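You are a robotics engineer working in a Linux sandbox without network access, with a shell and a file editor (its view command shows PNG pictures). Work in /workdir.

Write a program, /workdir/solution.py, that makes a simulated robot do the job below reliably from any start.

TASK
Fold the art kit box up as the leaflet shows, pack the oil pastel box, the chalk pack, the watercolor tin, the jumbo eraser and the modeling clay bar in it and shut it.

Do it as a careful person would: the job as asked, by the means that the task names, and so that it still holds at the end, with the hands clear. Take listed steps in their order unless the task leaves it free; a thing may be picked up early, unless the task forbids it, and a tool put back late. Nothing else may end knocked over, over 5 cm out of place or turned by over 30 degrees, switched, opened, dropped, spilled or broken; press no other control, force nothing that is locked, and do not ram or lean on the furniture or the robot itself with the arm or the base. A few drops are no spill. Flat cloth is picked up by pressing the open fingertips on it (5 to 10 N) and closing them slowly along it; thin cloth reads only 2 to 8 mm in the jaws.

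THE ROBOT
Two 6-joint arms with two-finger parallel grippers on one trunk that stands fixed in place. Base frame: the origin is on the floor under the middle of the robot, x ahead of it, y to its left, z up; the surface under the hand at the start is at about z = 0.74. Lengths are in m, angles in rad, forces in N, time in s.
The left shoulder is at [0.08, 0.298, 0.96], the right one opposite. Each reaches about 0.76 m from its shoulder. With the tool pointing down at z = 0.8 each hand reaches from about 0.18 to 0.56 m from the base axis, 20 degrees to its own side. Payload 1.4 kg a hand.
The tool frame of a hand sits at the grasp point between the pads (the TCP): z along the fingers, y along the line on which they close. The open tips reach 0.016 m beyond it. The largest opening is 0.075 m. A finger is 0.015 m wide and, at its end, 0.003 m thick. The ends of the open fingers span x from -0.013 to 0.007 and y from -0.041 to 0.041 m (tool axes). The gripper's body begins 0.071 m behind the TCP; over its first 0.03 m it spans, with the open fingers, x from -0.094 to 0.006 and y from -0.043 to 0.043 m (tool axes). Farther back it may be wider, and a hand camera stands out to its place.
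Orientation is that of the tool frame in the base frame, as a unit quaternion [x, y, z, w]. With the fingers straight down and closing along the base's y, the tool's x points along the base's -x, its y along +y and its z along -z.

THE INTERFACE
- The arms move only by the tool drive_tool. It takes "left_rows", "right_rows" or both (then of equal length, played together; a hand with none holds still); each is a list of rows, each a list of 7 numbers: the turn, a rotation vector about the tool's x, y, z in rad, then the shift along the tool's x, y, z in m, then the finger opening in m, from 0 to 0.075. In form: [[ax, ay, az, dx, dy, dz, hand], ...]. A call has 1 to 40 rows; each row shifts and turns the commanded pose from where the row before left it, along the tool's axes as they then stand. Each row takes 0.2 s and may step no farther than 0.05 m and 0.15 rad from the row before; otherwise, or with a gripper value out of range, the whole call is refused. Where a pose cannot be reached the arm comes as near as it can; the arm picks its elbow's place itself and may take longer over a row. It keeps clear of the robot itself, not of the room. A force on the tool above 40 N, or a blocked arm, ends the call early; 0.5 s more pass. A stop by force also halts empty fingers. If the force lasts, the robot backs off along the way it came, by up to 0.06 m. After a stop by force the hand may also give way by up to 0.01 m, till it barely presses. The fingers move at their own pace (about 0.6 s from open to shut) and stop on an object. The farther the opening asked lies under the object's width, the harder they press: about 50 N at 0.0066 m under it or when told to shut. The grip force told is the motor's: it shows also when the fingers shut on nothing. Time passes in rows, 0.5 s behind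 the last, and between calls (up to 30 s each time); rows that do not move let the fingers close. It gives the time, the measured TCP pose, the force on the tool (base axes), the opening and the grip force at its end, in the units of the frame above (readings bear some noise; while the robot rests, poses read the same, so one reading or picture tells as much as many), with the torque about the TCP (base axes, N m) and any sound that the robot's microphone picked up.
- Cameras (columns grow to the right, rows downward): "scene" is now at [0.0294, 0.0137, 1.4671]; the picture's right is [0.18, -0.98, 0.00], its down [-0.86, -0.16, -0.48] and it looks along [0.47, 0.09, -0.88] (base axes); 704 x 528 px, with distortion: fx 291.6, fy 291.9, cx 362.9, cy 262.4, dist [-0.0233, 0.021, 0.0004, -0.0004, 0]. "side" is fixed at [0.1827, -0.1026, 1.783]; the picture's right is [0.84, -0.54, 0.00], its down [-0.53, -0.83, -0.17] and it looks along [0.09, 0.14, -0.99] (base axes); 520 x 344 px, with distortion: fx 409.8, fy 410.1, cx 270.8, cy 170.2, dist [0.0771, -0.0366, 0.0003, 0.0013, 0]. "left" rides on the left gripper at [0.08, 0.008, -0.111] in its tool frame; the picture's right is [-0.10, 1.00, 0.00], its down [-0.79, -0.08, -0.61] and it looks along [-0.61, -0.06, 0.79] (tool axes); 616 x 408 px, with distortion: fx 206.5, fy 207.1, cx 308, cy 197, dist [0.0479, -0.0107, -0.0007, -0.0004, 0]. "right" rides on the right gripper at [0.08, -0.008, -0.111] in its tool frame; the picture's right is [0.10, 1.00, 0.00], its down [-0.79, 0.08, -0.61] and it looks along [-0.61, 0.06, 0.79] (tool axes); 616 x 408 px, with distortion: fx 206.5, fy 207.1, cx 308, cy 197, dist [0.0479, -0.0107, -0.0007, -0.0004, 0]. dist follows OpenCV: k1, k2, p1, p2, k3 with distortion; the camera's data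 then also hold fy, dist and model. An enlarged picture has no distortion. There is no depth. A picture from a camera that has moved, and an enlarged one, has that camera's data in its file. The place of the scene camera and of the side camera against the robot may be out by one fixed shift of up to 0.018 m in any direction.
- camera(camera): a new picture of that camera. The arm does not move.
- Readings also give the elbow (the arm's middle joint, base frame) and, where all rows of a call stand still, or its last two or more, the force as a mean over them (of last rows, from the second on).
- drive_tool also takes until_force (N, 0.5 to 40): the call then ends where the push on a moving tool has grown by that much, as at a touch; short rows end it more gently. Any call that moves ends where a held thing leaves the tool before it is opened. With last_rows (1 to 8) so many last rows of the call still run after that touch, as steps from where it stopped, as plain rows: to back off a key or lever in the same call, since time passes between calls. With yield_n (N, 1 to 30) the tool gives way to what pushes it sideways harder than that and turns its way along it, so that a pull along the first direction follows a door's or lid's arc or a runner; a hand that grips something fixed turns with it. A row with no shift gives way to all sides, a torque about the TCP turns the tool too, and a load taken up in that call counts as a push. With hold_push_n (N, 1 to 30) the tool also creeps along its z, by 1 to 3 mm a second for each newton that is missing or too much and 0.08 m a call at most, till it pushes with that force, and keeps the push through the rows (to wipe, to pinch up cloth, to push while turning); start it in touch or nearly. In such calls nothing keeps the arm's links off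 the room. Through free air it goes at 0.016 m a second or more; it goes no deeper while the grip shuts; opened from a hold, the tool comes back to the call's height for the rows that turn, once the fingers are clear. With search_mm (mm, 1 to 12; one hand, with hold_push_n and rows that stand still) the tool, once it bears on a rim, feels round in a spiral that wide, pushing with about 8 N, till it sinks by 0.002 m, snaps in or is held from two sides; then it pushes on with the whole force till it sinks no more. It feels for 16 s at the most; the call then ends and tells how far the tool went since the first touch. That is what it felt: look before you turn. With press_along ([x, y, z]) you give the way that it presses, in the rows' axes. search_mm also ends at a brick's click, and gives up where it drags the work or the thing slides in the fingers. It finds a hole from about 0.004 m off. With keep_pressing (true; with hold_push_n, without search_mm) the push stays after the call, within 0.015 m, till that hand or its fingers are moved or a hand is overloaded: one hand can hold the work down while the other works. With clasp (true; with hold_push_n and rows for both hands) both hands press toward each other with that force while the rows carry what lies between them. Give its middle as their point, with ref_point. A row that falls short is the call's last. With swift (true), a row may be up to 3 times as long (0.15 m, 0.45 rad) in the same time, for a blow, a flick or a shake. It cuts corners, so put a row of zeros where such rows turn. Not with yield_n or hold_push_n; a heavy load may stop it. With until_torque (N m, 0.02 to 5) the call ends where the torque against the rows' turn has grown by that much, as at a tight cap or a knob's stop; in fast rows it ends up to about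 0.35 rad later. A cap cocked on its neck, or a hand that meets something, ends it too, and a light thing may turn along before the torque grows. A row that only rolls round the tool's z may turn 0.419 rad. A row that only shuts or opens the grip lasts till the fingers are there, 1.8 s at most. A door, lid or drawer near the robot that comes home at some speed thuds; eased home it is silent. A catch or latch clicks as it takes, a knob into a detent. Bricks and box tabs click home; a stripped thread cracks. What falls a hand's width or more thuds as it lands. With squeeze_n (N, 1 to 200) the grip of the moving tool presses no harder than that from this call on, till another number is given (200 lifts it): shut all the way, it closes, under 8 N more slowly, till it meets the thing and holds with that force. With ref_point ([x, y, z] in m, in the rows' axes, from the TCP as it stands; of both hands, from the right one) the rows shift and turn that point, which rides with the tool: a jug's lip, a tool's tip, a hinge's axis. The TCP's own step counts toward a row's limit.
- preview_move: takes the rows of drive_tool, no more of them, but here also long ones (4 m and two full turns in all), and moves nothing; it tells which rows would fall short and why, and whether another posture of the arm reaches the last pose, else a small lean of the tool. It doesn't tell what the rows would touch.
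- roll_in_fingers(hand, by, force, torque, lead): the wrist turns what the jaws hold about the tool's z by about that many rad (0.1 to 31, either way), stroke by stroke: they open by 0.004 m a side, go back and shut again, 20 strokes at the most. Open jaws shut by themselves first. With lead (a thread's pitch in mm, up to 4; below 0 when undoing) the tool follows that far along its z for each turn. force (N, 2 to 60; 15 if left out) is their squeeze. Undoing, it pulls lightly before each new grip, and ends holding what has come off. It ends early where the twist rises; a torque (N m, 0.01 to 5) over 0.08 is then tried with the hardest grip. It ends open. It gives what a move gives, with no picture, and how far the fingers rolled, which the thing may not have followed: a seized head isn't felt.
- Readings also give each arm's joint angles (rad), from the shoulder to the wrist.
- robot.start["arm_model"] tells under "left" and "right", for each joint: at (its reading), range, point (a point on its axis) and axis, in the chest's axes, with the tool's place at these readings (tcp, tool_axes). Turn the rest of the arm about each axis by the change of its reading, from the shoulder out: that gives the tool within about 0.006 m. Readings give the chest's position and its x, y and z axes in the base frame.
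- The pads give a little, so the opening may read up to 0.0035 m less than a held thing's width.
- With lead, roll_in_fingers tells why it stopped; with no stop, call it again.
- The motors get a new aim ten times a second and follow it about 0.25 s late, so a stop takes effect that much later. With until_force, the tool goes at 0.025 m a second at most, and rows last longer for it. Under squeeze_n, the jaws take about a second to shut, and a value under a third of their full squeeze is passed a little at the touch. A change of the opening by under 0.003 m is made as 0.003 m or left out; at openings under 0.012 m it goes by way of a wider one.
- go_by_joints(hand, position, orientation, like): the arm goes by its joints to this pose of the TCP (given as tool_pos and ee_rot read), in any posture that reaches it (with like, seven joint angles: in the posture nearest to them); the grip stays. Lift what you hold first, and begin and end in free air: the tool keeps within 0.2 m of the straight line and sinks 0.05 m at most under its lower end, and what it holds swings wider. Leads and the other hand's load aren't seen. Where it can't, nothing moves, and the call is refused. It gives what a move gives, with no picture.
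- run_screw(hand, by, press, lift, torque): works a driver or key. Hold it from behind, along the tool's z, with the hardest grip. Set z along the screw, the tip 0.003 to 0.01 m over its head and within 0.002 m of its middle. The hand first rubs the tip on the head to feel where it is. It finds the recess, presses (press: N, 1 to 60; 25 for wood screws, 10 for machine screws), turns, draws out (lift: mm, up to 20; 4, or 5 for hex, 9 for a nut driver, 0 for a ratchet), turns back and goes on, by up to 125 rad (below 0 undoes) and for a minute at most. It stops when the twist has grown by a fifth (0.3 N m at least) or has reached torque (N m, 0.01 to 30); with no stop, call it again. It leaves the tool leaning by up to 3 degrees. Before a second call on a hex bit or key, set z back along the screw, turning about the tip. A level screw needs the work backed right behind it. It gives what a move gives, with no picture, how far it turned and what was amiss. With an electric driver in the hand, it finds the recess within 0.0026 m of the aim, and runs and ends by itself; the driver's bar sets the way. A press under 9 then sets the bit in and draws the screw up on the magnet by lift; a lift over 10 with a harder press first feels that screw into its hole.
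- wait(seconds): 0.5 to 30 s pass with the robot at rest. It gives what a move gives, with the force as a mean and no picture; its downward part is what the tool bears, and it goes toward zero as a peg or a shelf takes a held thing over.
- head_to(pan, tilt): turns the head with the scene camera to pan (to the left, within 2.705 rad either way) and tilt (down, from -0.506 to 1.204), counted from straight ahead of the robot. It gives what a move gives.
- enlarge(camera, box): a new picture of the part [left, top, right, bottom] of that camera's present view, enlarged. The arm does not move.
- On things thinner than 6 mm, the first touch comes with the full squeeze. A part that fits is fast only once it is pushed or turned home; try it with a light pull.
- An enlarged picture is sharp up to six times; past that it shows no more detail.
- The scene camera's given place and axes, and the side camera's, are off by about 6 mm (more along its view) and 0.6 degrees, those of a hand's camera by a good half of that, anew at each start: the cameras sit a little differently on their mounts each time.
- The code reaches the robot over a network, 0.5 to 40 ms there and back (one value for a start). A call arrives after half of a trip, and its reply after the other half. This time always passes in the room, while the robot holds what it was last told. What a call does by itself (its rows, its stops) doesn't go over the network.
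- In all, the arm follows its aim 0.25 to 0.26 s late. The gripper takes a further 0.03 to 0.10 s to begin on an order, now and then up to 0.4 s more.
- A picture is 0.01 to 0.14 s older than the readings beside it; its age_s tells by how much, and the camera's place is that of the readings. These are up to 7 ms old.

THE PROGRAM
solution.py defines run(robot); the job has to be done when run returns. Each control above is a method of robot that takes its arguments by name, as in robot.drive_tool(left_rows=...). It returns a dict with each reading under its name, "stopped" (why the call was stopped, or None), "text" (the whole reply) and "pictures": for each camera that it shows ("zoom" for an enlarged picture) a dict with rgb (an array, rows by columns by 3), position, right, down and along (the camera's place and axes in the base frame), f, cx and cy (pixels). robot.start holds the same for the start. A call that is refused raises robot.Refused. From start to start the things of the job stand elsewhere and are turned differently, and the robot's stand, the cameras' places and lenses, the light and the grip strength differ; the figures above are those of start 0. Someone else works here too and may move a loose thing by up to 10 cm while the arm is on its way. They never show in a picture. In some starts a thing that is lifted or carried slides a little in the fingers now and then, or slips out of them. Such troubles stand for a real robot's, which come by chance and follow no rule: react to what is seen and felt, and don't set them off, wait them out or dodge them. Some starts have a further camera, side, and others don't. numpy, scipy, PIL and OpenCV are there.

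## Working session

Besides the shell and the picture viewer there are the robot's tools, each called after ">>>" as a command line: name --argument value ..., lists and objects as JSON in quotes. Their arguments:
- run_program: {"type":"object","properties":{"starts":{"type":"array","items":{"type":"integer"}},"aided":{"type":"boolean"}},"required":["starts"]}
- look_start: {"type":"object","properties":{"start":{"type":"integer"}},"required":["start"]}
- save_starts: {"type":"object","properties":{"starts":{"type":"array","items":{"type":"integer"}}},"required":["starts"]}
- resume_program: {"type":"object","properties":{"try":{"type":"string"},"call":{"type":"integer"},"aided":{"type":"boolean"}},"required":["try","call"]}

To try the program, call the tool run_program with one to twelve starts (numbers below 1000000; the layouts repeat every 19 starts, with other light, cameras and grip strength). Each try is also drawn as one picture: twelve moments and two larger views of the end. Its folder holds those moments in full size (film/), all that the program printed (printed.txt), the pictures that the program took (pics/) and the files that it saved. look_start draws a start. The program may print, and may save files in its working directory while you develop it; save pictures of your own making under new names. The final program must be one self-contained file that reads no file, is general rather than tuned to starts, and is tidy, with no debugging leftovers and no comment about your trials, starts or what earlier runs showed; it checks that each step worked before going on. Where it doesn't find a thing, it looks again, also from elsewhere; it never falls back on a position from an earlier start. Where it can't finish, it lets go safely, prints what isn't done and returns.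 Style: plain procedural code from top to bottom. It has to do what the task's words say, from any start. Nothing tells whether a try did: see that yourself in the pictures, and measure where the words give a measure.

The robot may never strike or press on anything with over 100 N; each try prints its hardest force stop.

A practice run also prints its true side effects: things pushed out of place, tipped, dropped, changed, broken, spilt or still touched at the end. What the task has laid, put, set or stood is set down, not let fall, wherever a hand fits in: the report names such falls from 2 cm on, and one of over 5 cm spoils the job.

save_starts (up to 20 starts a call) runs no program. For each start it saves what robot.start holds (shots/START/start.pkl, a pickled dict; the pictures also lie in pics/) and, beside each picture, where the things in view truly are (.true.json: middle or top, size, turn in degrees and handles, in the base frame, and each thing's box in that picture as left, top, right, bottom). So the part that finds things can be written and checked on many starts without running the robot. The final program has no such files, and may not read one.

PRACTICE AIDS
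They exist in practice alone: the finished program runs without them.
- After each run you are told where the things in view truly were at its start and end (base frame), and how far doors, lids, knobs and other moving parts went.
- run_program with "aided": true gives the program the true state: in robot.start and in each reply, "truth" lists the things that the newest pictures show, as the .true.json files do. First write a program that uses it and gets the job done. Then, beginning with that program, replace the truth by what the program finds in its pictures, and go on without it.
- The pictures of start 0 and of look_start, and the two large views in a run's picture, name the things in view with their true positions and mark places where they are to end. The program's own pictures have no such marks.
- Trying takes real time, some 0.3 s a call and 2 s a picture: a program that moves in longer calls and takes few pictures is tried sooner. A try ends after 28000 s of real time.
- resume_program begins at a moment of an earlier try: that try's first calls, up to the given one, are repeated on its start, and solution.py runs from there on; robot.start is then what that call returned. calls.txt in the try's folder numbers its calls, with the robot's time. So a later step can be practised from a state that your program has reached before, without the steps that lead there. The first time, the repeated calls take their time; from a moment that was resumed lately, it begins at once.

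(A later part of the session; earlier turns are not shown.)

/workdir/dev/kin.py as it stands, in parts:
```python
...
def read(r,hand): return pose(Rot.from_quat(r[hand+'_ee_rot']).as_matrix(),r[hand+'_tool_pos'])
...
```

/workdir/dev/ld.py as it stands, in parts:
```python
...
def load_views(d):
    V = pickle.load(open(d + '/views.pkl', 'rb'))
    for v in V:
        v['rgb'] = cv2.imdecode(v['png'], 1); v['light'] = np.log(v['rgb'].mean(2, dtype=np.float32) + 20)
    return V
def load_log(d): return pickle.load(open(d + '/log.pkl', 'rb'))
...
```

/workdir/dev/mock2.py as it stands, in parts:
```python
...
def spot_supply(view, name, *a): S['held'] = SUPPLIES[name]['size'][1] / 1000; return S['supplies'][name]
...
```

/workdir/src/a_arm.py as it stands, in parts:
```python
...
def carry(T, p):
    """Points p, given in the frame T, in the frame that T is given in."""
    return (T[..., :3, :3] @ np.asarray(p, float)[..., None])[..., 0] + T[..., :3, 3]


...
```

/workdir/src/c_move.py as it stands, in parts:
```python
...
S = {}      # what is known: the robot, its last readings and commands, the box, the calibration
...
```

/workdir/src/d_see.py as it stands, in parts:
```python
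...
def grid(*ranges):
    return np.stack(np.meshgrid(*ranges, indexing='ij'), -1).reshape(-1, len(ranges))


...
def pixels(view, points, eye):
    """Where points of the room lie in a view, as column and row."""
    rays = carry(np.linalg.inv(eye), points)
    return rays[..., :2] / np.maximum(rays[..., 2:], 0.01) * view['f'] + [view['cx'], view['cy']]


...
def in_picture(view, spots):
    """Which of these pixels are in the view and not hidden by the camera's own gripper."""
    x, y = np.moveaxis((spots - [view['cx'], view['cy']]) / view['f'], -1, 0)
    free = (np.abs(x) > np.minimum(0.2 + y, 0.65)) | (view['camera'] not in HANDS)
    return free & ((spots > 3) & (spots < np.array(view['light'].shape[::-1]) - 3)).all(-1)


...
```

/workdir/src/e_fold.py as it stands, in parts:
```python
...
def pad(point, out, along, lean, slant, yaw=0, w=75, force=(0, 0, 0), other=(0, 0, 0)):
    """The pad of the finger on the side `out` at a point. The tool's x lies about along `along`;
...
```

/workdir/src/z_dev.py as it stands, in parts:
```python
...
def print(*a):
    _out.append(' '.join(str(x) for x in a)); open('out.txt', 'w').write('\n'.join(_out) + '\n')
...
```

```bash
cd /workdir && for s in 4 7 18 15 13 3 10 14; do echo "#### $s"; awk '/ pack /{p=1} p{print}' runs/105_start$s/out.txt | grep -v " down \| lower \| leave |l\| land " | cut -c1-170 | sed 's/|box.*//' ; done
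```

```text
#### 4
== 296.0 pack chalk pack
way chalk pack [264 145] err [2 -1] -1
way chalk pack [265 146] err [3 0] -1
124 grip |r [-177 286 5] e[-2 -1 -2] F[0 -0 1] w44 
127 leave |r [38 -19 69] e[0 -4 -2] F[0 0 0] w49 
== 323.3 pack watercolor tin
way watercolor tin [335 165] err [2 -1] -1
way watercolor tin [333 167] err [-0 1] -1
131 grip |l [-114 318 8] e[-4 1 -2] F[-0 0 2] w40 
== 345.7 pack modeling clay bar
way modeling clay bar [454 178] err [-0 -3] 1
  no posture no posture found
== 345.7 pack oil pastel box
way oil pastel box [186 150] err [3 1] -1
  no posture no posture found
== 345.7 pack jumbo eraser
way jumbo eraser [398 159] err [-0 -3] -1
way jumbo eraser [398 164] err [-0 2] -1
138 grip |l [-48 325 8] e[-2 2 -3] F[-0 0 3] w25 
== 369.8 draw in modeling clay bar
look 6 @147 m0.99 0.399 -0.162 -8  | err [0 -1] 0.2
found 150 {'clay': '[432 175]err [1 -2] 0', 'pastel': '[185 150]err [1 1] -2'} missing set()
found 151 {'jumbo': '[347 -108]err [-2 1] 0', 'chalk': '[431 -184]err [-3 1] 0', 'watercolor': '[433 -129]err [-4 1] -1'} missing set()
== 387.6 pack modeling clay bar
way modeling clay bar [432 175] err [1 -2] 0
  no posture no posture found
== 387.6 pack oil pastel box
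way oil pastel box [185 150] err [1 1] -2
  no posture no posture found
== 387.6 draw in modeling clay bar
look 7 @157 m0.98 0.398 -0.163 -8  | err [0 -1] 0.2
found 160 {'clay': '[407 171]err [1 -2] -1', 'pastel': '[185 150]err [2 2] -2'} missing set()
found 161 {'jumbo': '[347 -108]err [-2 1] -3', 'chalk': '[431 -184]err [-3 1] 0', 'watercolor': '[433 -129]err [-4 1] -1'} missing set()
== 405.7 pack modeling clay bar
way modeling clay bar [407 171] err [1 -2] -1
  no posture no posture found
== 405.7 pack oil pastel box
way oil pastel box [185 150] err [2 2] -2
  no posture no posture found
== 405.7 draw in modeling clay bar
look 8 @167 m0.98 0.399 -0.163 -8  | err [0 -1] 0.2
found 170 {'clay': '[407 171]err [0 -1] -1', 'pastel': '[184 150]err [0 2] -2'} missing set()
found 171 {'jumbo': '[347 -108]err [-2 2] 0', 'chalk': '[431 -184]err [-3 1] 0', 'watercolor': '[433 -129]err [-4 1] -1'} missing set()
== 427.1 pack modeling clay bar
way modeling clay bar [407 171] err [0 -1] -1
  no posture no posture found
== 427.1 pack oil pastel box
way oil pastel box [184 150] err [0 2] -2
  no posture no posture found
== 427.1 draw in modeling clay bar
look 9 @177 m0.98 0.399 -0.163 -8  | err [0 -1] 0.1
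found 180 {'clay': '[407 171]err [0 -2] -1', 'pastel': '[184 150]err [0 2] -2'} missing set()
found 181 {'jumbo': '[347 -108]err [-2 2] -1', 'chalk': '[431 -184]err [-3 1] 0', 'watercolor': '[433 -129]err [-4 1] -1'} missing set()
== 445.9 pack modeling clay bar
way modeling clay bar [407 171] err [0 -2] -1
  no posture no posture found
== 445.9 pack oil pastel box
way oil pastel box [184 150] err [0 2] -2
  no posture no posture found
== 445.9 draw in modeling clay bar
look 10 @187 m0.98 0.398 -0.163 -8  | err [0 -1] 0.2
found 190 {'clay': '[384 169]err [2 -0] 1', 'pastel': '[184 150]err [1 2] -2'} missing set()
found 191 {'jumbo': '[347 -108]err [-2 1] -3', 'chalk': '[431 -184]err [-3 1] 0', 'watercolor': '[433 -129]err [-4 1] -1'} missing set()
== 463.8 pack modeling clay bar
way modeling clay bar [384 169] err [2 -0] 1
way modeling clay bar [490 262] err [108 93] 58
  no posture no posture found
== 471.7 pack oil pastel box
way oil pastel box [184 150] err [1 2] -2
  no posture no posture found
== 471.7 draw in modeling clay bar
look 11 @199 m0.98 0.398 -0.163 -8  | err [0 -1] 0.1
found 202 {'clay': '[384 168]err [2 -1] -1', 'pastel': '[184 150]err [2 3] -2'} missing set()
found 203 {'jumbo': '[348 -108]err [-1 2] -1', 'chalk': '[431 -184]err [-3 1] -1', 'watercolor': '[433 -129]err [-4 1] -1'} missing set()
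== 493.1 pack modeling clay bar
way modeling clay bar [384 168] err [2 -1] -1
way modeling clay bar [515 244] err [133 75] 70
  no posture no posture found
== 501.0 pack oil pastel box
way oil pastel box [184 150] err [2 3] -2
  no posture no posture found
== 501.0 draw in modeling clay bar
look 12 @211 m0.98 0.398 -0.163 -8  | err [0 -1] 0.2
found 214 {'clay': '[384 168]err [2 -1] 1', 'pastel': '[184 150]err [2 3] -2'} missing set()
found 215 {'jumbo': '[347 -108]err [-2 2] -1', 'chalk': '[431 -184]err [-3 1] 0', 'watercolor': '[433 -129]err [-4 1] -1'} missing set()
== 524.1 pack modeling clay bar
way modeling clay bar [384 168] err [2 -1] 1
way modeling clay bar [375 256] err [-7 87] 50
  no posture no posture found
== 532.0 pack oil pastel box
way oil pastel box [184 150] err [2 3] -2
  no posture no posture found
== 532.0 draw in modeling clay bar
219 leave 
look 13 @223 m0.98 0.398 -0.163 -8  | err [0 -1] 0.2
found 226 {'clay': '[384 168]err [2 -1] 1', 'pastel': '[184 150]err [2 3] -2'} missing set()
found 227 {'jumbo': '[347 -108]err [-2 2] 0', 'chalk': '[431 -184]err [-3 1] -1', 'watercolor': '[433 -129]err [-4 1] -1'} missing set()
== 553.0 pack modeling clay bar
way modeling clay bar [384 168] err [2 -1] 1
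way modeling clay bar [389 249] err [7 80] 48
  no posture no posture found
== 560.9 pack oil pastel box
way oil pastel box [184 150] err [2 3] -2
  no posture no posture found
== 560.9 draw in modeling clay bar
231 leave 
look 14 @235 m0.98 0.398 -0.163 -8  | err [0 -2] 0.1
found 238 {'clay': '[384 168]err [2 -1] 0', 'pastel': '[184 149]err [2 2] -2'} missing set()
found 239 {'jumbo': '[347 -108]err [-2 2] -4', 'chalk': '[431 -184]err [-3 1] 0', 'watercolor': '[433 -129]err [-4 1] -1'} missing set()
TROUBLE 239 could not pack the modeling clay bar, oil pastel box
end t 583.6
box 0.403 -0.160 -8 far=90 near=94 far_front=-41 near_front=-42 far_back=-41 near_back=-42 {'kit': '[403 -160]', 'pastel': '[187 150]', 'chalk': '[438 -182]', 'watercolor
#### 7
== 330.3 pack chalk pack
way chalk pack [432 265] err [-1 -2] 0
way chalk pack [433 269] err [0 2] 0
134 grip |l [-35 364 5] e[-2 -3 -6] F[-1 1 5] w44 
== 354.3 pack watercolor tin
way watercolor tin [359 252] err [-1 -3] 0
way watercolor tin [361 258] err [1 3] 0
141 grip |l [-107 341 5] e[-5 -3 -6] F[-1 1 7] w40 
== 377.9 pack modeling clay bar
way modeling clay bar [238 252] err [0 -4] 0
  no posture the modeling clay bar is hard to reach
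== 377.9 pack oil pastel box
way oil pastel box [509 253] err [-2 -2] 0
way oil pastel box [512 252] err [1 -3] 0
148 grip |l [45 360 3] e[-3 -3 -8] F[-2 1 6] w50 
== 404.6 pack jumbo eraser
way jumbo eraser [294 264] err [-2 -4] -1
way jumbo eraser [297 269] err [1 1] 0
156 grip |l [-170 344 3] e[-3 -0 -7] F[-1 -2 9] w25 
== 427.1 draw in modeling clay bar
look 7 @165 m0.98 0.404 -0.098 -10  | err [-0 1] 0.0
found 166 {'clay': '[266 253]err [-2 -3] 0'} missing set()
found 167 {'jumbo': '[356 -45]err [-1 -0] 0', 'pastel': '[338 -122]err [0 -1] -1', 'watercolor': '[441 -68]err [-3 0] 0', 'chalk': '[431 -118]err [-2 -0] 1'} missing set(
== 441.2 pack modeling clay bar
way modeling clay bar [266 253] err [-2 -3] 0
  no posture the modeling clay bar is hard to reach
== 441.2 draw in modeling clay bar
look 8 @173 m0.98 0.404 -0.098 -10  | err [-0 1] 0.0
found 174 {'clay': '[295 253]err [-1 -3] 0'} missing set()
found 175 {'jumbo': '[356 -45]err [-1 -0] 0', 'watercolor': '[441 -68]err [-3 0] 0', 'pastel': '[338 -122]err [0 -1] -1', 'chalk': '[431 -118]err [-2 -0] 1'} missing set(
== 454.9 pack modeling clay bar
way modeling clay bar [295 253] err [-1 -3] 0
  no posture no posture found
== 454.9 draw in modeling clay bar
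look 9 @181 m0.98 0.404 -0.098 -10  | err [-0 1] 0.2
found 182 {'clay': '[297 253]err [-1 -3] 1'} missing set()
found 183 {'jumbo': '[356 -45]err [-1 -0] 0', 'pastel': '[338 -122]err [0 -1] -1', 'watercolor': '[441 -68]err [-3 0] 0', 'chalk': '[431 -118]err [-2 -0] 1'} missing set(
== 468.4 pack modeling clay bar
way modeling clay bar [297 253] err [-1 -3] 1
  no posture no posture found
== 468.4 draw in modeling clay bar
look 10 @189 m0.98 0.404 -0.098 -10  | err [-0 1] -0.0
found 190 {'clay': '[329 254]err [-2 -3] 0'} missing set()
found 191 {'jumbo': '[356 -45]err [-1 -0] 0', 'watercolor': '[441 -68]err [-3 0] 0', 'pastel': '[338 -122]err [0 -1] -1', 'chalk': '[431 -118]err [-2 -0] 1'} missing set(
== 481.0 pack modeling clay bar
way modeling clay bar [329 254] err [-2 -3] 0
  no posture no posture found
== 481.0 draw in modeling clay bar
look 11 @197 m0.98 0.404 -0.098 -10  | err [-0 1] 0.0
found 198 {'clay': '[336 254]err [-1 -3] 0'} missing set()
found 199 {'jumbo': '[356 -45]err [-1 -0] -1', 'pastel': '[338 -122]err [0 -1] -1', 'watercolor': '[441 -68]err [-3 0] 0', 'chalk': '[431 -118]err [-2 -0] 0'} missing set
== 499.8 pack modeling clay bar
way modeling clay bar [336 254] err [-1 -3] 0
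  no posture no posture found
== 499.8 draw in modeling clay bar
look 12 @205 m0.98 0.404 -0.098 -10  | err [-0 1] 0.0
found 206 {'clay': '[367 255]err [-2 -3] 0'} missing set()
found 207 {'jumbo': '[356 -45]err [-1 -0] 0', 'watercolor': '[441 -68]err [-3 0] 0', 'pastel': '[338 -122]err [0 -1] -1', 'chalk': '[431 -118]err [-2 -0] 0'} missing set(
== 512.8 pack modeling clay bar
way modeling clay bar [367 255] err [-2 -3] 0
  no posture no posture found
== 512.8 draw in modeling clay bar
look 13 @213 m0.98 0.404 -0.098 -10  | err [-0 1] 0.2
found 214 {'clay': '[394 263]err [-2 -2] 1'} missing set()
found 215 {'jumbo': '[356 -45]err [-1 -0] 0', 'pastel': '[338 -122]err [0 -1] -1', 'watercolor': '[441 -68]err [-3 0] 0', 'chalk': '[431 -118]err [-2 -0] 1'} missing set(
== 531.4 pack modeling clay bar
way modeling clay bar [394 263] err [-2 -2] 1
  no posture no posture found
== 531.4 draw in modeling clay bar
look 14 @221 m0.98 0.404 -0.098 -10  | err [-0 0] -0.0
found 222 {'clay': '[420 267]err [-0 -1] 2'} missing set()
found 223 {'jumbo': '[356 -45]err [-1 0] 0', 'watercolor': '[441 -68]err [-3 1] 0', 'pastel': '[338 -122]err [0 -1] -1', 'chalk': '[431 -118]err [-2 0] 1'} missing set()
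== 544.9 pack modeling clay bar
way modeling clay bar [420 267] err [-0 -1] 2
  no posture no posture found
== 544.9 draw in modeling clay bar
look 15 @229 m0.98 0.404 -0.098 -10  | err [-0 1] 0.2
found 230 {'clay': '[395 262]err [-1 -3] 1'} missing set()
found 231 {'jumbo': '[356 -45]err [-1 -0] 0', 'pastel': '[338 -122]err [0 -1] -1', 'watercolor': '[441 -68]err [-3 0] 0', 'chalk': '[431 -118]err [-2 -0] 1'} missing set(
== 559.9 pack modeling clay bar
way modeling clay bar [395 262] err [-1 -3] 1
  no posture no posture found
== 559.9 draw in modeling clay bar
look 16 @237 m0.98 0.404 -0.098 -10  | err [-0 1] -0.0
found 238 {'clay': '[404 262]err [-2 -3] 0'} missing set()
found 239 {'jumbo': '[356 -45]err [-1 -0] 0', 'watercolor': '[441 -68]err [-3 0] 0', 'pastel': '[338 -122]err [0 -1] -1', 'chalk': '[431 -118]err [-2 -0] 0'} missing set(
TROUBLE 239 could not pack the modeling clay bar
end t 575.6
box 0.405 -0.103 -10 far=90 near=93 far_front=-40 near_front=-42 far_back=-40 near_back=-42 {'kit': '[405 -103]', 'pastel': '[339 -126]', 'chalk': '[434 -123]', 'watercol
#### 18
== 300.9 pack chalk pack
way chalk pack [583 248] err [4 -4] -1
way chalk pack [582 249] err [3 -3] -1
128 grip |l [115 374 4] e[-3 -2 -6] F[-1 1 3] w44 
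== 324.8 pack watercolor tin
way watercolor tin [511 226] err [4 -4] -1
way watercolor tin [511 231] err [4 1] -1
135 grip |l [51 346 6] e[-1 -1 -4] F[-1 0 2] w40 
== 347.8 pack modeling clay bar
way modeling clay bar [391 212] err [5 -1] -4
  no posture no posture found
== 347.8 pack oil pastel box
way oil pastel box [660 246] err [3 -4] -2
  no posture no posture found
== 347.8 pack jumbo eraser
way jumbo eraser [445 231] err [3 -2] 0
way jumbo eraser [448 232] err [6 -1] -1
142 grip |l [-13 336 6] e[-3 -0 -4] F[-0 0 1] w25 
== 372.7 draw in modeling clay bar
look 6 @151 m0.98 0.401 -0.101 -10  | err [-0 0] -0.5
found 154 {'pastel': '[661 246]err [4 -4] -2', 'clay': '[510 375]err [80 155] 55'} missing set()
found 155 {'watercolor': '[440 -70]err [-2 -0] 0', 'jumbo': '[351 -49]err [2 -0] 0', 'chalk': '[431 -121]err [-2 0] 0'} missing set()
== 388.9 pack modeling clay bar
way modeling clay bar [510 375] err [80 155] 55
  no posture no posture found
== 388.9 pack oil pastel box
way oil pastel box [661 246] err [4 -4] -2
  no posture no posture found
== 388.9 draw in modeling clay bar
157 leave 
look 7 @161 m0.98 0.401 -0.101 -10  | err [-0 0] -0.6
found 162 {'clay': '[431 217]err [1 -3] 1', 'pastel': '[661 246]err [4 -4] -2'} missing set()
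found 163 {'watercolor': '[439 -70]err [-3 0] -1', 'jumbo': '[351 -49]err [2 -0] 0', 'chalk': '[431 -121]err [-2 0] 0'} missing set()
== 402.6 pack modeling clay bar
way modeling clay bar [431 217] err [1 -3] 1
  no posture no posture found
== 402.6 pack oil pastel box
way oil pastel box [661 246] err [4 -4] -2
  no posture no posture found
== 402.6 draw in modeling clay bar
look 8 @169 m0.98 0.401 -0.101 -10  | err [-0 0] -0.5
found 174 {'pastel': '[660 246]err [3 -4] -2', 'clay': '[393 208]err [5 -1] -2'} missing set()
found 175 {'watercolor': '[439 -70]err [-3 0] 0', 'jumbo': '[351 -49]err [3 -0] 0', 'chalk': '[431 -121]err [-2 1] -1'} missing set()
== 425.0 pack modeling clay bar
way modeling clay bar [393 208] err [5 -1] -2
  no posture no posture found
== 425.0 pack oil pastel box
way oil pastel box [660 246] err [3 -4] -2
  no posture no posture found
== 425.0 draw in modeling clay bar
look 9 @181 m0.98 0.401 -0.101 -10  | err [-0 0] -0.5
found 182 {'clay': '[436 212]err [1 -2] -1', 'pastel': '[661 246]err [4 -4] -2'} missing set()
found 183 {'watercolor': '[440 -70]err [-2 0] 0', 'jumbo': '[351 -49]err [2 -0] 0', 'chalk': '[431 -121]err [-2 1] -1'} missing set()
== 439.8 pack modeling clay bar
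way modeling clay bar [436 212] err [1 -2] -1
  no posture no posture found
== 439.8 pack oil pastel box
way oil pastel box [661 246] err [4 -4] -2
  no posture no posture found
== 439.8 draw in modeling clay bar
look 10 @189 m0.98 0.401 -0.101 -10  | err [-0 0] -0.5
found 192 {'pastel': '[661 246]err [4 -4] -2', 'clay': '[511 376]err [77 162] 53'} missing set()
found 193 {'watercolor': '[439 -70]err [-3 0] -1', 'jumbo': '[351 -49]err [2 -0] 0', 'chalk': '[431 -121]err [-2 1] -1'} missing set()
== 463.7 pack modeling clay bar
way modeling clay bar [511 376] err [77 162] 53
  no posture no posture found
== 463.7 pack oil pastel box
way oil pastel box [661 246] err [4 -4] -2
  no posture no posture found
== 463.7 draw in modeling clay bar
195 leave 
look 11 @199 m0.98 0.401 -0.101 -10  | err [-0 0] -0.5
found 200 {'clay': '[435 212]err [1 -2] 0', 'pastel': '[661 246]err [4 -4] -2'} missing set()
found 201 {'watercolor': '[439 -70]err [-3 0] -1', 'jumbo': '[351 -49]err [2 -0] 0', 'chalk': '[431 -121]err [-2 1] -1'} missing set()
== 476.6 pack modeling clay bar
way modeling clay bar [435 212] err [1 -2] 0
  no posture no posture found
== 476.6 pack oil pastel box
way oil pastel box [661 246] err [4 -4] -2
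  no posture no posture found
== 476.6 draw in modeling clay bar
look 12 @207 m0.98 0.401 -0.101 -10  | err [-0 0] -0.6
found 212 {'pastel': '[660 246]err [3 -4] -2', 'clay': '[400 205]err [5 -1] -2'} missing set()
< truncated lines 288-433 >
...ure found
== 564.3 pack oil pastel box
way oil pastel box [616 130] err [-7 3] 0
  no posture no posture found
== 564.3 draw in watercolor tin
look 17 @240 m0.99 0.413 -0.201 -12  | err [-0 0] -0.3
found 241 {'chalk': '[538 140]err [-6 2] 1', 'pastel': '[615 129]err [-7 2] 1', 'watercolor': '[461 124]err [-7 -2] -2'} missing set()
found 242 {'clay': '[420 -266]err [0 1] 2', 'jumbo': '[367 -144]err [-2 -1] 2'} missing set()
TROUBLE 242 could not pack the chalk pack, watercolor tin, oil pastel box
end t 578.5
box 0.407 -0.210 -13  {'kit': '[407 -210]', 'pastel': '[616 118]', 'chalk': '[538 129]', 'watercolor': '[462 117]', 'jumbo': '[363 -152]', 'clay': '[414 -276]', 'supplies
#### 13
== 407.0 pack chalk pack
way chalk pack [506 192] err [-2 -0] 1
  no posture no posture found
== 407.0 pack watercolor tin
way watercolor tin [433 189] err [-1 -1] 0
way watercolor tin [435 194] err [1 4] 0
157 grip |l [-39 317 7] e[-3 2 -1] F[0 -0 -1] w40 
== 429.9 pack modeling clay bar
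way modeling clay bar [312 205] err [-2 -3] 0
way modeling clay bar [308 212] err [-6 4] 1
164 grip |r [-170 310 13] e[-6 -0 3] F[1 -0 -0] w28 
167 leave |r [21 -65 75] e[-1 -3 1] F[1 1 -1] w33 
== 455.6 pack oil pastel box
way oil pastel box [581 170] err [-3 1] 1
  no posture no posture found
== 455.6 pack jumbo eraser
way jumbo eraser [370 209] err [-3 -2] 2
way jumbo eraser [373 213] err [-0 2] 0
171 grip |l [-102 325 6] e[-2 2 -2] F[-0 -0 2] w25 
== 478.9 draw in chalk pack
look 10 @180 m0.99 0.414 -0.123 -10  | err [0 1] -0.1
found 181 {'pastel': '[581 170]err [-4 -0] 1', 'chalk': '[505 192]err [-3 -1] 0'} missing set()
found 182 {'jumbo': '[367 -68]err [1 -2] 0', 'clay': '[413 -185]err [-2 2] -1', 'watercolor': '[452 -91]err [-4 -0] 1'} missing set()
== 490.1 pack chalk pack
way chalk pack [505 192] err [-3 -1] 0
  no posture no posture found
== 490.1 pack oil pastel box
way oil pastel box [581 170] err [-4 -0] 1
  no posture no posture found
== 490.1 draw in chalk pack
look 11 @188 m0.99 0.414 -0.123 -10  | err [0 1] -0.1
found 189 {'pastel': '[580 170]err [-4 -0] 1', 'chalk': '[476 199]err [0 -0] 4'} missing set()
found 190 {'jumbo': '[367 -67]err [1 -1] -1', 'clay': '[413 -185]err [-2 2] 0', 'watercolor': '[452 -91]err [-4 -0] 1'} missing set()
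== 504.1 pack chalk pack
way chalk pack [476 199] err [0 -0] 4
  no posture no posture found
== 504.1 pack oil pastel box
way oil pastel box [580 170] err [-4 -0] 1
  no posture no posture found
== 504.1 draw in chalk pack
look 12 @196 m0.99 0.414 -0.123 -10  | err [0 1] -0.2
found 197 {'pastel': '[580 170]err [-4 -0] 1', 'chalk': '[441 202]err [-3 -2] 0'} missing set()
found 198 {'jumbo': '[367 -68]err [0 -1] -1', 'clay': '[413 -185]err [-2 2] 0', 'watercolor': '[452 -91]err [-4 0] 1'} missing set()
== 520.0 pack chalk pack
way chalk pack [441 202] err [-3 -2] 0
  no posture no posture found
== 520.0 pack oil pastel box
way oil pastel box [580 170] err [-4 -0] 1
  no posture no posture found
== 520.0 draw in chalk pack
look 13 @204 m0.99 0.414 -0.123 -10  | err [0 1] -0.1
found 205 {'pastel': '[580 170]err [-4 -0] 1', 'chalk': '[389 213]err [-3 -3] 0'} missing set()
found 206 {'jumbo': '[366 -67]err [-1 -0] 0', 'clay': '[413 -185]err [-2 2] 0', 'watercolor': '[452 -91]err [-4 0] 1'} missing set()
== 534.7 pack chalk pack
way chalk pack [389 213] err [-3 -3] 0
  no posture no posture found
== 534.7 pack oil pastel box
way oil pastel box [580 170] err [-4 -0] 1
  no posture no posture found
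== 534.7 draw in chalk pack
look 14 @212 m0.99 0.414 -0.123 -10  | err [0 1] -0.2
found 213 {'pastel': '[580 170]err [-4 -0] 1', 'chalk': '[425 207]err [-3 -2] 0'} missing set()
found 214 {'jumbo': '[366 -67]err [-1 -1] 0', 'clay': '[413 -185]err [-2 2] 0', 'watercolor': '[452 -91]err [-4 0] 1'} missing set()
== 548.1 pack chalk pack
way chalk pack [425 207] err [-3 -2] 0
  no posture no posture found
== 548.1 pack oil pastel box
way oil pastel box [580 170] err [-4 -0] 1
  no posture no posture found
== 548.1 draw in chalk pack
look 15 @220 m0.99 0.414 -0.123 -10  | err [0 1] -0.2
found 221 {'pastel': '[580 170]err [-4 -0] 1', 'chalk': '[425 207]err [-3 -2] 0'} missing set()
found 222 {'jumbo': '[366 -67]err [-0 -1] 0', 'clay': '[413 -185]err [-2 2] 0', 'watercolor': '[452 -91]err [-4 -0] 1'} missing set()
== 561.6 pack chalk pack
way chalk pack [425 207] err [-3 -2] 0
  no posture no posture found
== 561.6 pack oil pastel box
way oil pastel box [580 170] err [-4 -0] 1
  no posture no posture found
== 561.6 draw in chalk pack
224 leave |r [-108 322 36] e[-0 -4 -6] F[-1 -2 3] w0 
look 16 @228 m0.99 0.414 -0.123 -10  | err [0 1] -0.2
found 229 {'pastel': '[580 170]err [-4 -0] 1', 'chalk': '[390 210]err [-3 -3] 1'} missing set()
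found 230 {'jumbo': '[366 -67]err [-0 -0] 0', 'clay': '[413 -185]err [-2 2] 0', 'watercolor': '[452 -91]err [-4 0] 1'} missing set()
TROUBLE 230 could not pack the chalk pack, oil pastel box
end t 583.8
box 0.426 -0.128 -11 far=90 near=92 far_front=-40 near_front=-38 far_back=-40 near_back=-38 {'kit': '[426 -128]', 'pastel': '[596 165]', 'chalk': '[405 208]', 'watercolor
#### 3
== 401.5 pack chalk pack
way chalk pack [414 281] err [-1 -2] 0
way chalk pack [412 286] err [-3 3] 0
152 grip 
== 424.7 pack watercolor tin
way watercolor tin [467 331] err [-2 -3] 1
way watercolor tin [463 340] err [-6 6] 0
159 grip 
== 448.3 pack modeling clay bar
way modeling clay bar [566 400] err [-4 -3] -2
  no posture no posture found
== 448.3 pack oil pastel box
way oil pastel box [343 247] err [-1 -4] 0
way oil pastel box [342 249] err [-2 -2] 0
166 grip |l [-87 348 9] e[-1 1 -1] F[-0 0 0] w50 
== 471.0 pack jumbo eraser
way jumbo eraser [526 358] err [-3 -3] 0
way jumbo eraser [525 368] err [-4 7] 0
173 grip 
== 497.5 draw in modeling clay bar
179 leave 
look 9 @183 m0.99 0.400 -0.105 -4  | err [-0 0] 0.0
found 184 {'clay': '[547 387]err [-0 0] 0'} missing set()
found 185 {'watercolor': '[439 -67]err [-4 0] 0', 'jumbo': '[356 -53]err [0 -0] -1', 'pastel': '[341 -123]err [-2 0] -1', 'chalk': '[434 -120]err [-3 1] 0'} missing set()
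== 513.9 pack modeling clay bar
way modeling clay bar [547 387] err [-0 0] 0
  no posture no posture found
== 513.9 draw in modeling clay bar
187 leave 
look 10 @191 m0.99 0.400 -0.105 -4  | err [-0 0] -0.2
found 192 {'clay': '[525 371]err [-2 -2] 0'} missing set()
found 193 {'watercolor': '[440 -67]err [-3 0] 0', 'pastel': '[341 -123]err [-2 -0] -1', 'jumbo': '[356 -53]err [0 -1] 0', 'chalk': '[434 -120]err [-3 1] 0'} missing set()
== 530.6 pack modeling clay bar
way modeling clay bar [525 371] err [-2 -2] 0
  no posture no posture found
== 530.6 draw in modeling clay bar
195 leave 
look 11 @199 m0.99 0.400 -0.105 -4  | err [-0 1] 0.0
found 200 {'clay': '[507 359]err [1 0] 0'} missing set()
found 201 {'watercolor': '[439 -67]err [-4 0] 0', 'jumbo': '[356 -53]err [0 -1] -1', 'pastel': '[341 -123]err [-2 -0] 0', 'chalk': '[435 -120]err [-2 1] 1'} missing set()
== 548.7 pack modeling clay bar
way modeling clay bar [507 359] err [1 0] 0
  no posture no posture found
== 548.7 draw in modeling clay bar
203 leave 
look 12 @207 m0.99 0.400 -0.105 -4  | err [-0 0] 0.1
found 208 {'clay': '[484 343]err [-2 -3] 0'} missing set()
found 209 {'watercolor': '[439 -67]err [-4 0] 0', 'pastel': '[341 -123]err [-1 -0] -1', 'jumbo': '[356 -53]err [0 -1] 0', 'chalk': '[435 -120]err [-2 1] 1'} missing set()
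== 565.1 pack modeling clay bar
way modeling clay bar [484 343] err [-2 -3] 0
  no posture no posture found
== 565.1 draw in modeling clay bar
211 leave 
look 13 @215 m0.99 0.400 -0.105 -4  | err [-0 1] -0.2
found 216 {'clay': '[466 332]err [1 0] 1'} missing set()
found 217 {'watercolor': '[439 -67]err [-4 0] 0', 'jumbo': '[356 -53]err [0 -1] -1', 'pastel': '[341 -123]err [-1 -0] -1', 'chalk': '[434 -120]err [-3 1] 0'} missing set(
TROUBLE 217 could not pack the modeling clay bar
end t 578.4
box 0.421 -0.109 -5 far=91 near=12 far_front=-42 far_back=-42 {'kit': '[421 -109]', 'pastel': '[363 -127]', 'chalk': '[458 -125]', 'watercolor': '[463 -71]', 'jumbo': '[3
#### 10
== 352.5 pack chalk pack
way chalk pack [311 90] err [-9 -5] 1
way chalk pack [308 95] err [-12 0] 2
136 grip |r [-33 321 9] e[-4 0 -1] F[0 -0 1] w44 
139 leave |r [34 -19 73] e[-4 -4 -1] F[0 1 2] w49 
== 377.4 pack watercolor tin
way watercolor tin [381 105] err [-12 -3] 1
way watercolor tin [379 110] err [-14 2] 2
143 grip |r [39 323 10] e[-4 -0 0] F[-0 -1 2] w40 
146 leave |r [34 35 75] e[-2 -3 1] F[0 0 0] w45 
== 399.8 pack modeling clay bar
way modeling clay bar [502 110] err [-13 0] -2
  no posture no posture found
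== 399.8 pack oil pastel box
way oil pastel box [234 99] err [-8 -8] 1
  no posture the oil pastel box is hard to reach
== 399.8 pack jumbo eraser
way jumbo eraser [445 95] err [-12 -2] 2
  no posture no posture found
== 399.8 draw in jumbo eraser
look 8 @152 m0.98 0.390 -0.216 10  | err [0 1] 0.1
found 153 {'clay': '[502 110]err [-13 0] -2', 'jumbo': '[445 95]err [-12 -2] 1', 'pastel': '[233 99]err [-9 -8] 1'} missing set()
found 154 {'watercolor': '[410 -176]err [-5 -0] 1', 'chalk': '[422 -226]err [-3 2] 4'} missing set()
== 413.6 pack modeling clay bar
way modeling clay bar [502 110] err [-13 0] -2
  no posture no posture found
== 413.6 pack oil pastel box
way oil pastel box [233 99] err [-9 -8] 1
  no posture the oil pastel box is hard to reach
== 413.6 pack jumbo eraser
way jumbo eraser [445 95] err [-12 -2] 1
  no posture no posture found
== 413.6 draw in jumbo eraser
look 9 @160 m0.99 0.390 -0.216 10  | err [0 1] 0.0
found 161 {'clay': '[502 110]err [-13 0] -2', 'jumbo': '[445 95]err [-12 -2] 1', 'pastel': '[233 99]err [-9 -8] 1'} missing set()
found 162 {'watercolor': '[410 -175]err [-5 1] 1', 'chalk': '[422 -226]err [-3 2] 4'} missing set()
== 428.0 pack modeling clay bar
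way modeling clay bar [502 110] err [-13 0] -2
  no posture no posture found
== 428.0 pack oil pastel box
way oil pastel box [233 99] err [-9 -8] 1
way oil pastel box [229 104] err [-13 -3] 2
  no posture the oil pastel box is hard to reach
== 436.0 pack jumbo eraser
way jumbo eraser [445 95] err [-12 -2] 1
  no posture no posture found
== 436.0 draw in jumbo eraser
look 10 @170 m0.99 0.390 -0.216 10  | err [0 1] 0.0
found 171 {'clay': '[502 110]err [-13 0] -2', 'jumbo': '[425 96]err [-10 -2] 2', 'pastel': '[233 99]err [-9 -8] 1'} missing set()
found 172 {'watercolor': '[410 -176]err [-5 -0] 1', 'chalk': '[422 -226]err [-3 2] 3'} missing set()
== 450.9 pack modeling clay bar
way modeling clay bar [502 110] err [-13 0] -2
  no posture no posture found
== 450.9 pack oil pastel box
way oil pastel box [233 99] err [-9 -8] 1
way oil pastel box [229 104] err [-13 -3] 2
176 grip |r [-107 343 15] e[-2 1 0] F[0 -0 2] w51 
180 leave |r [-58 -33 74] e[0 -5 0] F[0 1 -2] w55 
== 479.4 pack jumbo eraser
way jumbo eraser [425 96] err [-10 -2] 2
trouble: 183 the jumbo eraser is not where it was
184 let_go |r [82 285 104] e[-2 -2 -3] F[-1 -1 3] w75 
look 11 @188 m0.98 0.391 -0.216 10  | err [0 1] 0.0
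found 189 {'clay': '[502 110]err [-14 0] -2', 'jumbo': '[425 96]err [-11 -2] 2'} missing set()
found 190 {'watercolor': '[410 -176]err [-5 -0] 1', 'chalk': '[422 -226]err [-3 2] 4', 'pastel': '[333 -254]err [0 -1] 2'} missing set()
== 498.1 pack modeling clay bar
way modeling clay bar [502 110] err [-14 0] -2
  no posture no posture found
== 498.1 pack jumbo eraser
way jumbo eraser [425 96] err [-11 -2] 2
194 grip |r [81 303 9] e[-5 1 -1] F[0 -0 1] w17 
197 leave |r [-56 41 77] e[-0 -4 4] F[1 1 -4] w31 
== 523.9 draw in modeling clay bar
look 12 @203 m0.99 0.391 -0.216 9  | err [-1 1] 0.2
found 204 {'clay': '[501 110]err [-12 1] -2'} missing set()
found 205 {'watercolor': '[411 -174]err [-4 1] 2', 'chalk': '[423 -225]err [-1 2] 5', 'pastel': '[333 -253]err [1 -0] 2', 'jumbo': '[328 -182]err [1 -2] 3'} missing set()
== 536.7 pack modeling clay bar
way modeling clay bar [501 110] err [-12 1] -2
  no posture no posture found
== 536.7 draw in modeling clay bar
look 13 @211 m0.99 0.391 -0.215 9  | err [-0 1] 0.1
found 212 {'clay': '[499 110]err [-13 0] -2'} missing set()
found 213 {'watercolor': '[411 -174]err [-5 1] 2', 'chalk': '[423 -225]err [-2 2] 5', 'pastel': '[333 -253]err [1 -0] 2', 'jumbo': '[328 -182]err [1 -2] -1'} missing set(
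== 550.2 pack modeling clay bar
way modeling clay bar [499 110] err [-13 0] -2
  no posture no posture found
== 550.2 draw in modeling clay bar
look 14 @219 m0.99 0.391 -0.216 10  | err [-1 1] 0.2
found 220 {'clay': '[498 110]err [-13 1] -1'} missing set()
found 221 {'watercolor': '[411 -174]err [-4 1] 2', 'chalk': '[423 -225]err [-2 2] 5', 'pastel': '[333 -253]err [1 -0] 2', 'jumbo': '[328 -182]err [1 -2] -1'} missing set(
== 564.5 pack modeling clay bar
way modeling clay bar [498 110] err [-13 1] -1
  no posture no posture found
== 564.5 draw in modeling clay bar
look 15 @227 m0.99 0.391 -0.216 9  | err [-0 1] 0.2
found 228 {'clay': '[498 110]err [-13 1] -1'} missing set()
found 229 {'watercolor': '[411 -175]err [-5 -0] 2', 'chalk': '[423 -225]err [-2 2] 5', 'pastel': '[333 -253]err [1 -0] 2', 'jumbo': '[328 -182]err [1 -2] 0'} missing set(
TROUBLE 229 could not pack the modeling clay bar
end t 578.2
box 0.392 -0.226 8 far=90 near=91 far_front=-39 near_front=-38 far_back=-43 near_back=-36 {'kit': '[392 -226]', 'pastel': '[333 -263]', 'chalk': '[426 -238]', 'watercolor
#### 14
== 247.2 pack chalk pack
way chalk pack [550 242] err [12 -7] -1
way chalk pack [551 243] err [13 -6] -2
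111 grip |l [78 358 5] e[1 0 -2] F[-0 0 0] w44 
== 270.4 pack watercolor tin
way watercolor tin [478 229] err [12 -2] -3
way watercolor tin [479 230] err [13 -1] -2
118 grip |l [8 333 4] e[-1 2 -3] F[0 -0 1] w40 
== 294.4 pack modeling clay bar
way modeling clay bar [356 223] err [12 -0] -2
way modeling clay bar [357 226] err [13 3] -2
125 grip |l [-112 303 6] e[-3 1 -1] F[0 -0 -0] w28 
== 318.5 pack oil pastel box
way oil pastel box [628 234] err [12 -10] -2
  no posture no posture found
== 318.5 pack jumbo eraser
way jumbo eraser [411 236] err [10 -4] -2
way jumbo eraser [413 236] err [12 -4] -2
132 grip |l [-58 326 6] e[-1 3 -1] F[-0 -0 -0] w25 
== 343.4 draw in oil pastel box
look 5 @141 m0.99 0.403 -0.092 -12  | err [1 1] 0.6
found 142 {'pastel': '[550 233]err [11 -8] -1'} missing set()
found 143 {'watercolor': '[438 -59]err [-2 -2] -2', 'chalk': '[431 -108]err [-3 -1] -2', 'clay': '[409 -150]err [-4 1] -2', 'jumbo': '[353 -34]err [1 2] -3'} missing set(
== 357.3 pack oil pastel box
way oil pastel box [550 233] err [11 -8] -1
way oil pastel box [550 234] err [11 -7] -2
147 grip |l [77 352 3] e[-1 2 -4] F[-0 -0 2] w50 
look 6 @154 m0.99 0.402 -0.093 -12  | err [1 0] 0.6
found 155 {} missing set()
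found 156 {'clay': '[409 -150]err [-4 1] -2', 'pastel': '[337 -106]err [-1 3] -3', 'watercolor': '[438 -59]err [-2 -1] -2', 'chalk': '[431 -108]err [-3 -1] -2', 'jumbo': 
DONE
end t 383.9
box 0.410 -0.082 -10 far=93 near=94 far_front=-39 near_front=-42 far_back=-39 near_back=-42 {'kit': '[410 -82]', 'pastel': '[346 -98]', 'chalk': '[442 -97]', 'watercolor'
```

```bash
cd /workdir && for s in 0 6 9 16; do echo "#### $s"; awk '/ pack /{p=1} p{print}' runs/105_start$s/out.txt | grep "clay\|draw\|trouble\|!" | cut -c1-150 | sed 's/|box.*//' | grep -v "^box\|'jumbo'" ; done; echo "#### 15"; awk '/ pack /{p=1} p{print}' runs/105_start15/out.txt | sed -n 7,32p | cut -c1-150; cat dev/t_items.py
```

```text
#### 0
== 299.5 pack modeling clay bar
way modeling clay bar [242 245] err [6 1] -1
  no posture the modeling clay bar is hard to reach
== 357.5 draw in modeling clay bar
found 142 {'clay': '[242 244]err [6 0] 0'} missing set()
== 369.7 pack modeling clay bar
way modeling clay bar [242 244] err [6 0] 0
  no posture the modeling clay bar is hard to reach
== 369.7 draw in modeling clay bar
found 150 {'clay': '[242 245]err [6 0] -1'} missing set()
== 382.8 pack modeling clay bar
way modeling clay bar [242 245] err [6 0] -1
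  no posture the modeling clay bar is hard to reach
== 382.8 draw in modeling clay bar
found 158 {'clay': '[242 245]err [5 0] -1'} missing set()
== 399.7 pack modeling clay bar
way modeling clay bar [242 245] err [5 0] -1
way modeling clay bar [241 243] err [4 -2] -1
  no posture the modeling clay bar is hard to reach
== 404.5 draw in modeling clay bar
found 168 {'clay': '[272 253]err [5 0] -1'} missing set()
== 423.7 pack modeling clay bar
way modeling clay bar [272 253] err [5 0] -1
way modeling clay bar [271 253] err [4 0] -1
#### 6
== 359.7 pack modeling clay bar
way modeling clay bar [205 172] err [5 -2] -1
== 406.3 draw in modeling clay bar
found 151 {'clay': '[206 172]err [5 -2] 0'} missing set()
== 422.2 pack modeling clay bar
way modeling clay bar [206 172] err [5 -2] 0
== 422.2 draw in modeling clay bar
found 159 {'clay': '[207 172]err [6 -2] -1'} missing set()
== 438.8 pack modeling clay bar
way modeling clay bar [207 172] err [6 -2] -1
== 438.8 draw in modeling clay bar
found 167 {'clay': '[218 172]err [6 -1] -1'} missing set()
== 455.8 pack modeling clay bar
way modeling clay bar [218 172] err [6 -1] -1
== 455.8 draw in modeling clay bar
found 175 {'clay': '[295 158]err [5 -3] -1'} missing set()
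== 470.6 pack modeling clay bar
way modeling clay bar [295 158] err [5 -3] -1
way modeling clay bar [289 157] err [-1 -4] 0
found 189 {'chalk': '[376 -247]err [-2 0] 0', 'pastel': '[280 -213]err [-0 1] 0', 'clay': '[341 -282]err [-1 1] 0', 'watercolor': '[394 -196]err [-3 1
#### 9
== 477.2 pack modeling clay bar
way modeling clay bar [225 187] err [-3 -4] 0
way modeling clay bar [221 193] err [-7 2] 1
trouble: 177 the left hand cannot reach
found 184 {'watercolor': '[454 -68]err [-4 2] 0', 'chalk': '[452 -120]err [-2 1] 1', 'clay': '[424 -163]err [-1 2] 0'} missing set()
#### 16
== 480.8 pack modeling clay bar
way modeling clay bar [254 315] err [4 -1] -2
  no posture the modeling clay bar is hard to reach
== 526.9 draw in modeling clay bar
found 182 {'clay': '[254 315]err [4 0] 0'} missing set()
== 538.8 pack modeling clay bar
way modeling clay bar [254 315] err [4 0] 0
  no posture the modeling clay bar is hard to reach
== 538.8 draw in modeling clay bar
found 190 {'clay': '[254 315]err [4 0] 1'} missing set()
== 551.8 pack modeling clay bar
way modeling clay bar [254 315] err [4 0] 1
trouble: 193 the modeling clay bar is not where it was
found 199 {'clay': '[254 315]err [4 0] 0'} missing set()
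== 567.4 pack modeling clay bar
way modeling clay bar [254 315] err [4 0] 0
way modeling clay bar [258 319] err [8 4] -3
found 214 {'chalk': '[435 -107]err [-4 2] 0', 'clay': '[398 -144]err [-2 2] 0', 'watercolor': '[450 -58]err [-4 0] 0', 'pastel': '[334 -89]err [-2 -0]
#### 15
== 410.7 pack modeling clay bar
way modeling clay bar [344 121] err [-7 -3] -2
way modeling clay bar [341 121] err [-10 -3] 5
way modeling clay bar [342 122] err [-9 -2] 5
164 down |r [-136 300 12] e[1 -1 0] F[-0 0 -0] w50 |box [-5 -10 1] -13 0 
165 grip |r [-138 301 11] e[-0 -0 -1] F[-0 -0 0] w30 |box [-5 -10 1] -13 0 
   ! 166 ['stopped in row 4 (right hand): the held thing left the tool; the commanded pose is now the measured one']
166 lower |r [-140 296 48] e[0 0 0] F[0 0 0] w28 |box [-5 -10 1] -13 0 
trouble: 166 stopped in row 4 (right hand): the held thing left the tool; the commanded pose is now the measured one
167 let_go |r [-138 280 97] e[-0 -1 -3] F[0 0 -0] w36 |box [-5 -10 1] -13 0 
look 13 @173 m0.99 0.413 -0.201 -12  | err [1 0] -0.3
found 178 {'chalk': '[538 140]err [-8 2] 1', 'clay': '[341 120]err [-7 -3] -1', 'pastel': '[616 130]err [-8 3] 0', 'watercolor': '[465 125]err [-8 -1]
found 179 {} missing set()
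== 443.6 pack chalk pack
way chalk pack [538 140] err [-8 2] 1
  no posture no posture found
== 443.6 pack watercolor tin
way watercolor tin [465 125] err [-8 -1] -3
  no posture no posture found
== 443.6 pack modeling clay bar
way modeling clay bar [341 120] err [-7 -3] -1
way modeling clay bar [339 119] err [-9 -4] 4
way modeling clay bar [351 145] err [-11 -4] 2
way modeling clay bar [501 261] err [139 112] 55
  no posture no posture found
== 454.2 pack oil pastel box
import sys, json; args=sys.argv[1:]; sys.argv=sys.argv[:1]
exec(open('/workdir/dev/dry.py').read())
_p=print
def items(n):
    out={}
    for f in glob.glob(f'/workdir/shots/{n}/pics/*.true.json'):
        d=json.load(open(f))
        for t in (d if isinstance(d,list) else d.get('things',d)):
            if t['name'] in SUPPLIES: out[t['name']]=pose(turn(2,np.radians(t['yaw'])),t['centre'])
    return out
class Got(Exception): pass
def travel(goals):
    h=[h for h in goals if goals[h]['T'][2,3]<0.9][0]; raise Got(f"{h[0]} z{goals[h]['T'][:3,2].round(1)}")
for n in map(int,args):
    load_layout(n); place(0.411,-0.08,-25); S['angles']|=DONE|{'back':7,'lid':16,'flap':57,'far wing':98,'near wing':98}
    S['supplies']=items(n); s=f'{n}:'
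    for name,T in sorted(S['supplies'].items(), key=lambda i:i[1][0,3]):
        log=[]; print=lambda *a: log.append(a)
        s+=f" | {name.split()[-2][:3]} {ints(1000*T[:2,3])}"
        try: packing_way(name); s+=f' {log[0][2][0]}{log[0][3]}'
        except NoPosture:
            s+=f" {log[0][3] if log else 'x'} DRAG"
            try: draw_in(name)
            except Got as g: s+=f' {g}'
            except NoPosture: s+=' FAIL'
    _p(s)
```

```bash
cd /workdir && cat > dev/fp.py <<'E'
exec(open('/workdir/dev/ld.py').read())
ims = []
for d, target in (('105_start4', (490, 262)), ('105_start4', (375, 256)), ('105_start18', (510, 375)), ('105_start15', (501, 261))):
    L = load_log('/workdir/runs/' + d); Vs = load_views('/workdir/runs/' + d)
    k = next(i for i, e in enumerate(L) if 'S' in e and 'modeling clay bar' in e['S']['supplies'] and np.abs(e['S']['supplies']['modeling clay bar'][:2, 3] * 1000 - target).max() < 2)
    S.update(L[k]['S']); T = S['supplies']['modeling clay bar']
    for v in [v for v in Vs if v['log'] <= k][-3:][::-1]:
        p = pixels(v, carry(T, grid([-0.0375, 0.0375], [-0.014, 0.014], [0.01])), v['eye'])
        if in_picture(v, p).all():
            r = spot_supply(v, 'modeling clay bar', T[:3, 3], 0.03)
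            if r is not None:
                im = v['rgb'].copy(); cv2.polylines(im, [p[[0, 1, 3, 2]].astype(np.int32)], True, (0, 255, 0), 1); ims.append(im); print(d, k, v['log'], v.get('camera'), v['rgb'].shape); break
h = 420; ims = [cv2.resize(i, (int(i.shape[1] * h / i.shape[0]), h)) for i in ims]; w = max(i.shape[1] for i in ims); ims = [np.pad(i, ((0, 0), (0, w - i.shape[1]), (0, 0))) for i in ims]
while len(ims) < 4: ims.append(0 * ims[0])
cv2.imwrite('/workdir/dev/fp.png', np.vstack([np.hstack(ims[:2]), np.hstack(ims[2:])])[..., ::-1])
E
python3 dev/fp.py
```

```text
105_start4 193 193 right (411, 616, 3)
105_start15 184 184 right (411, 616, 3)
```

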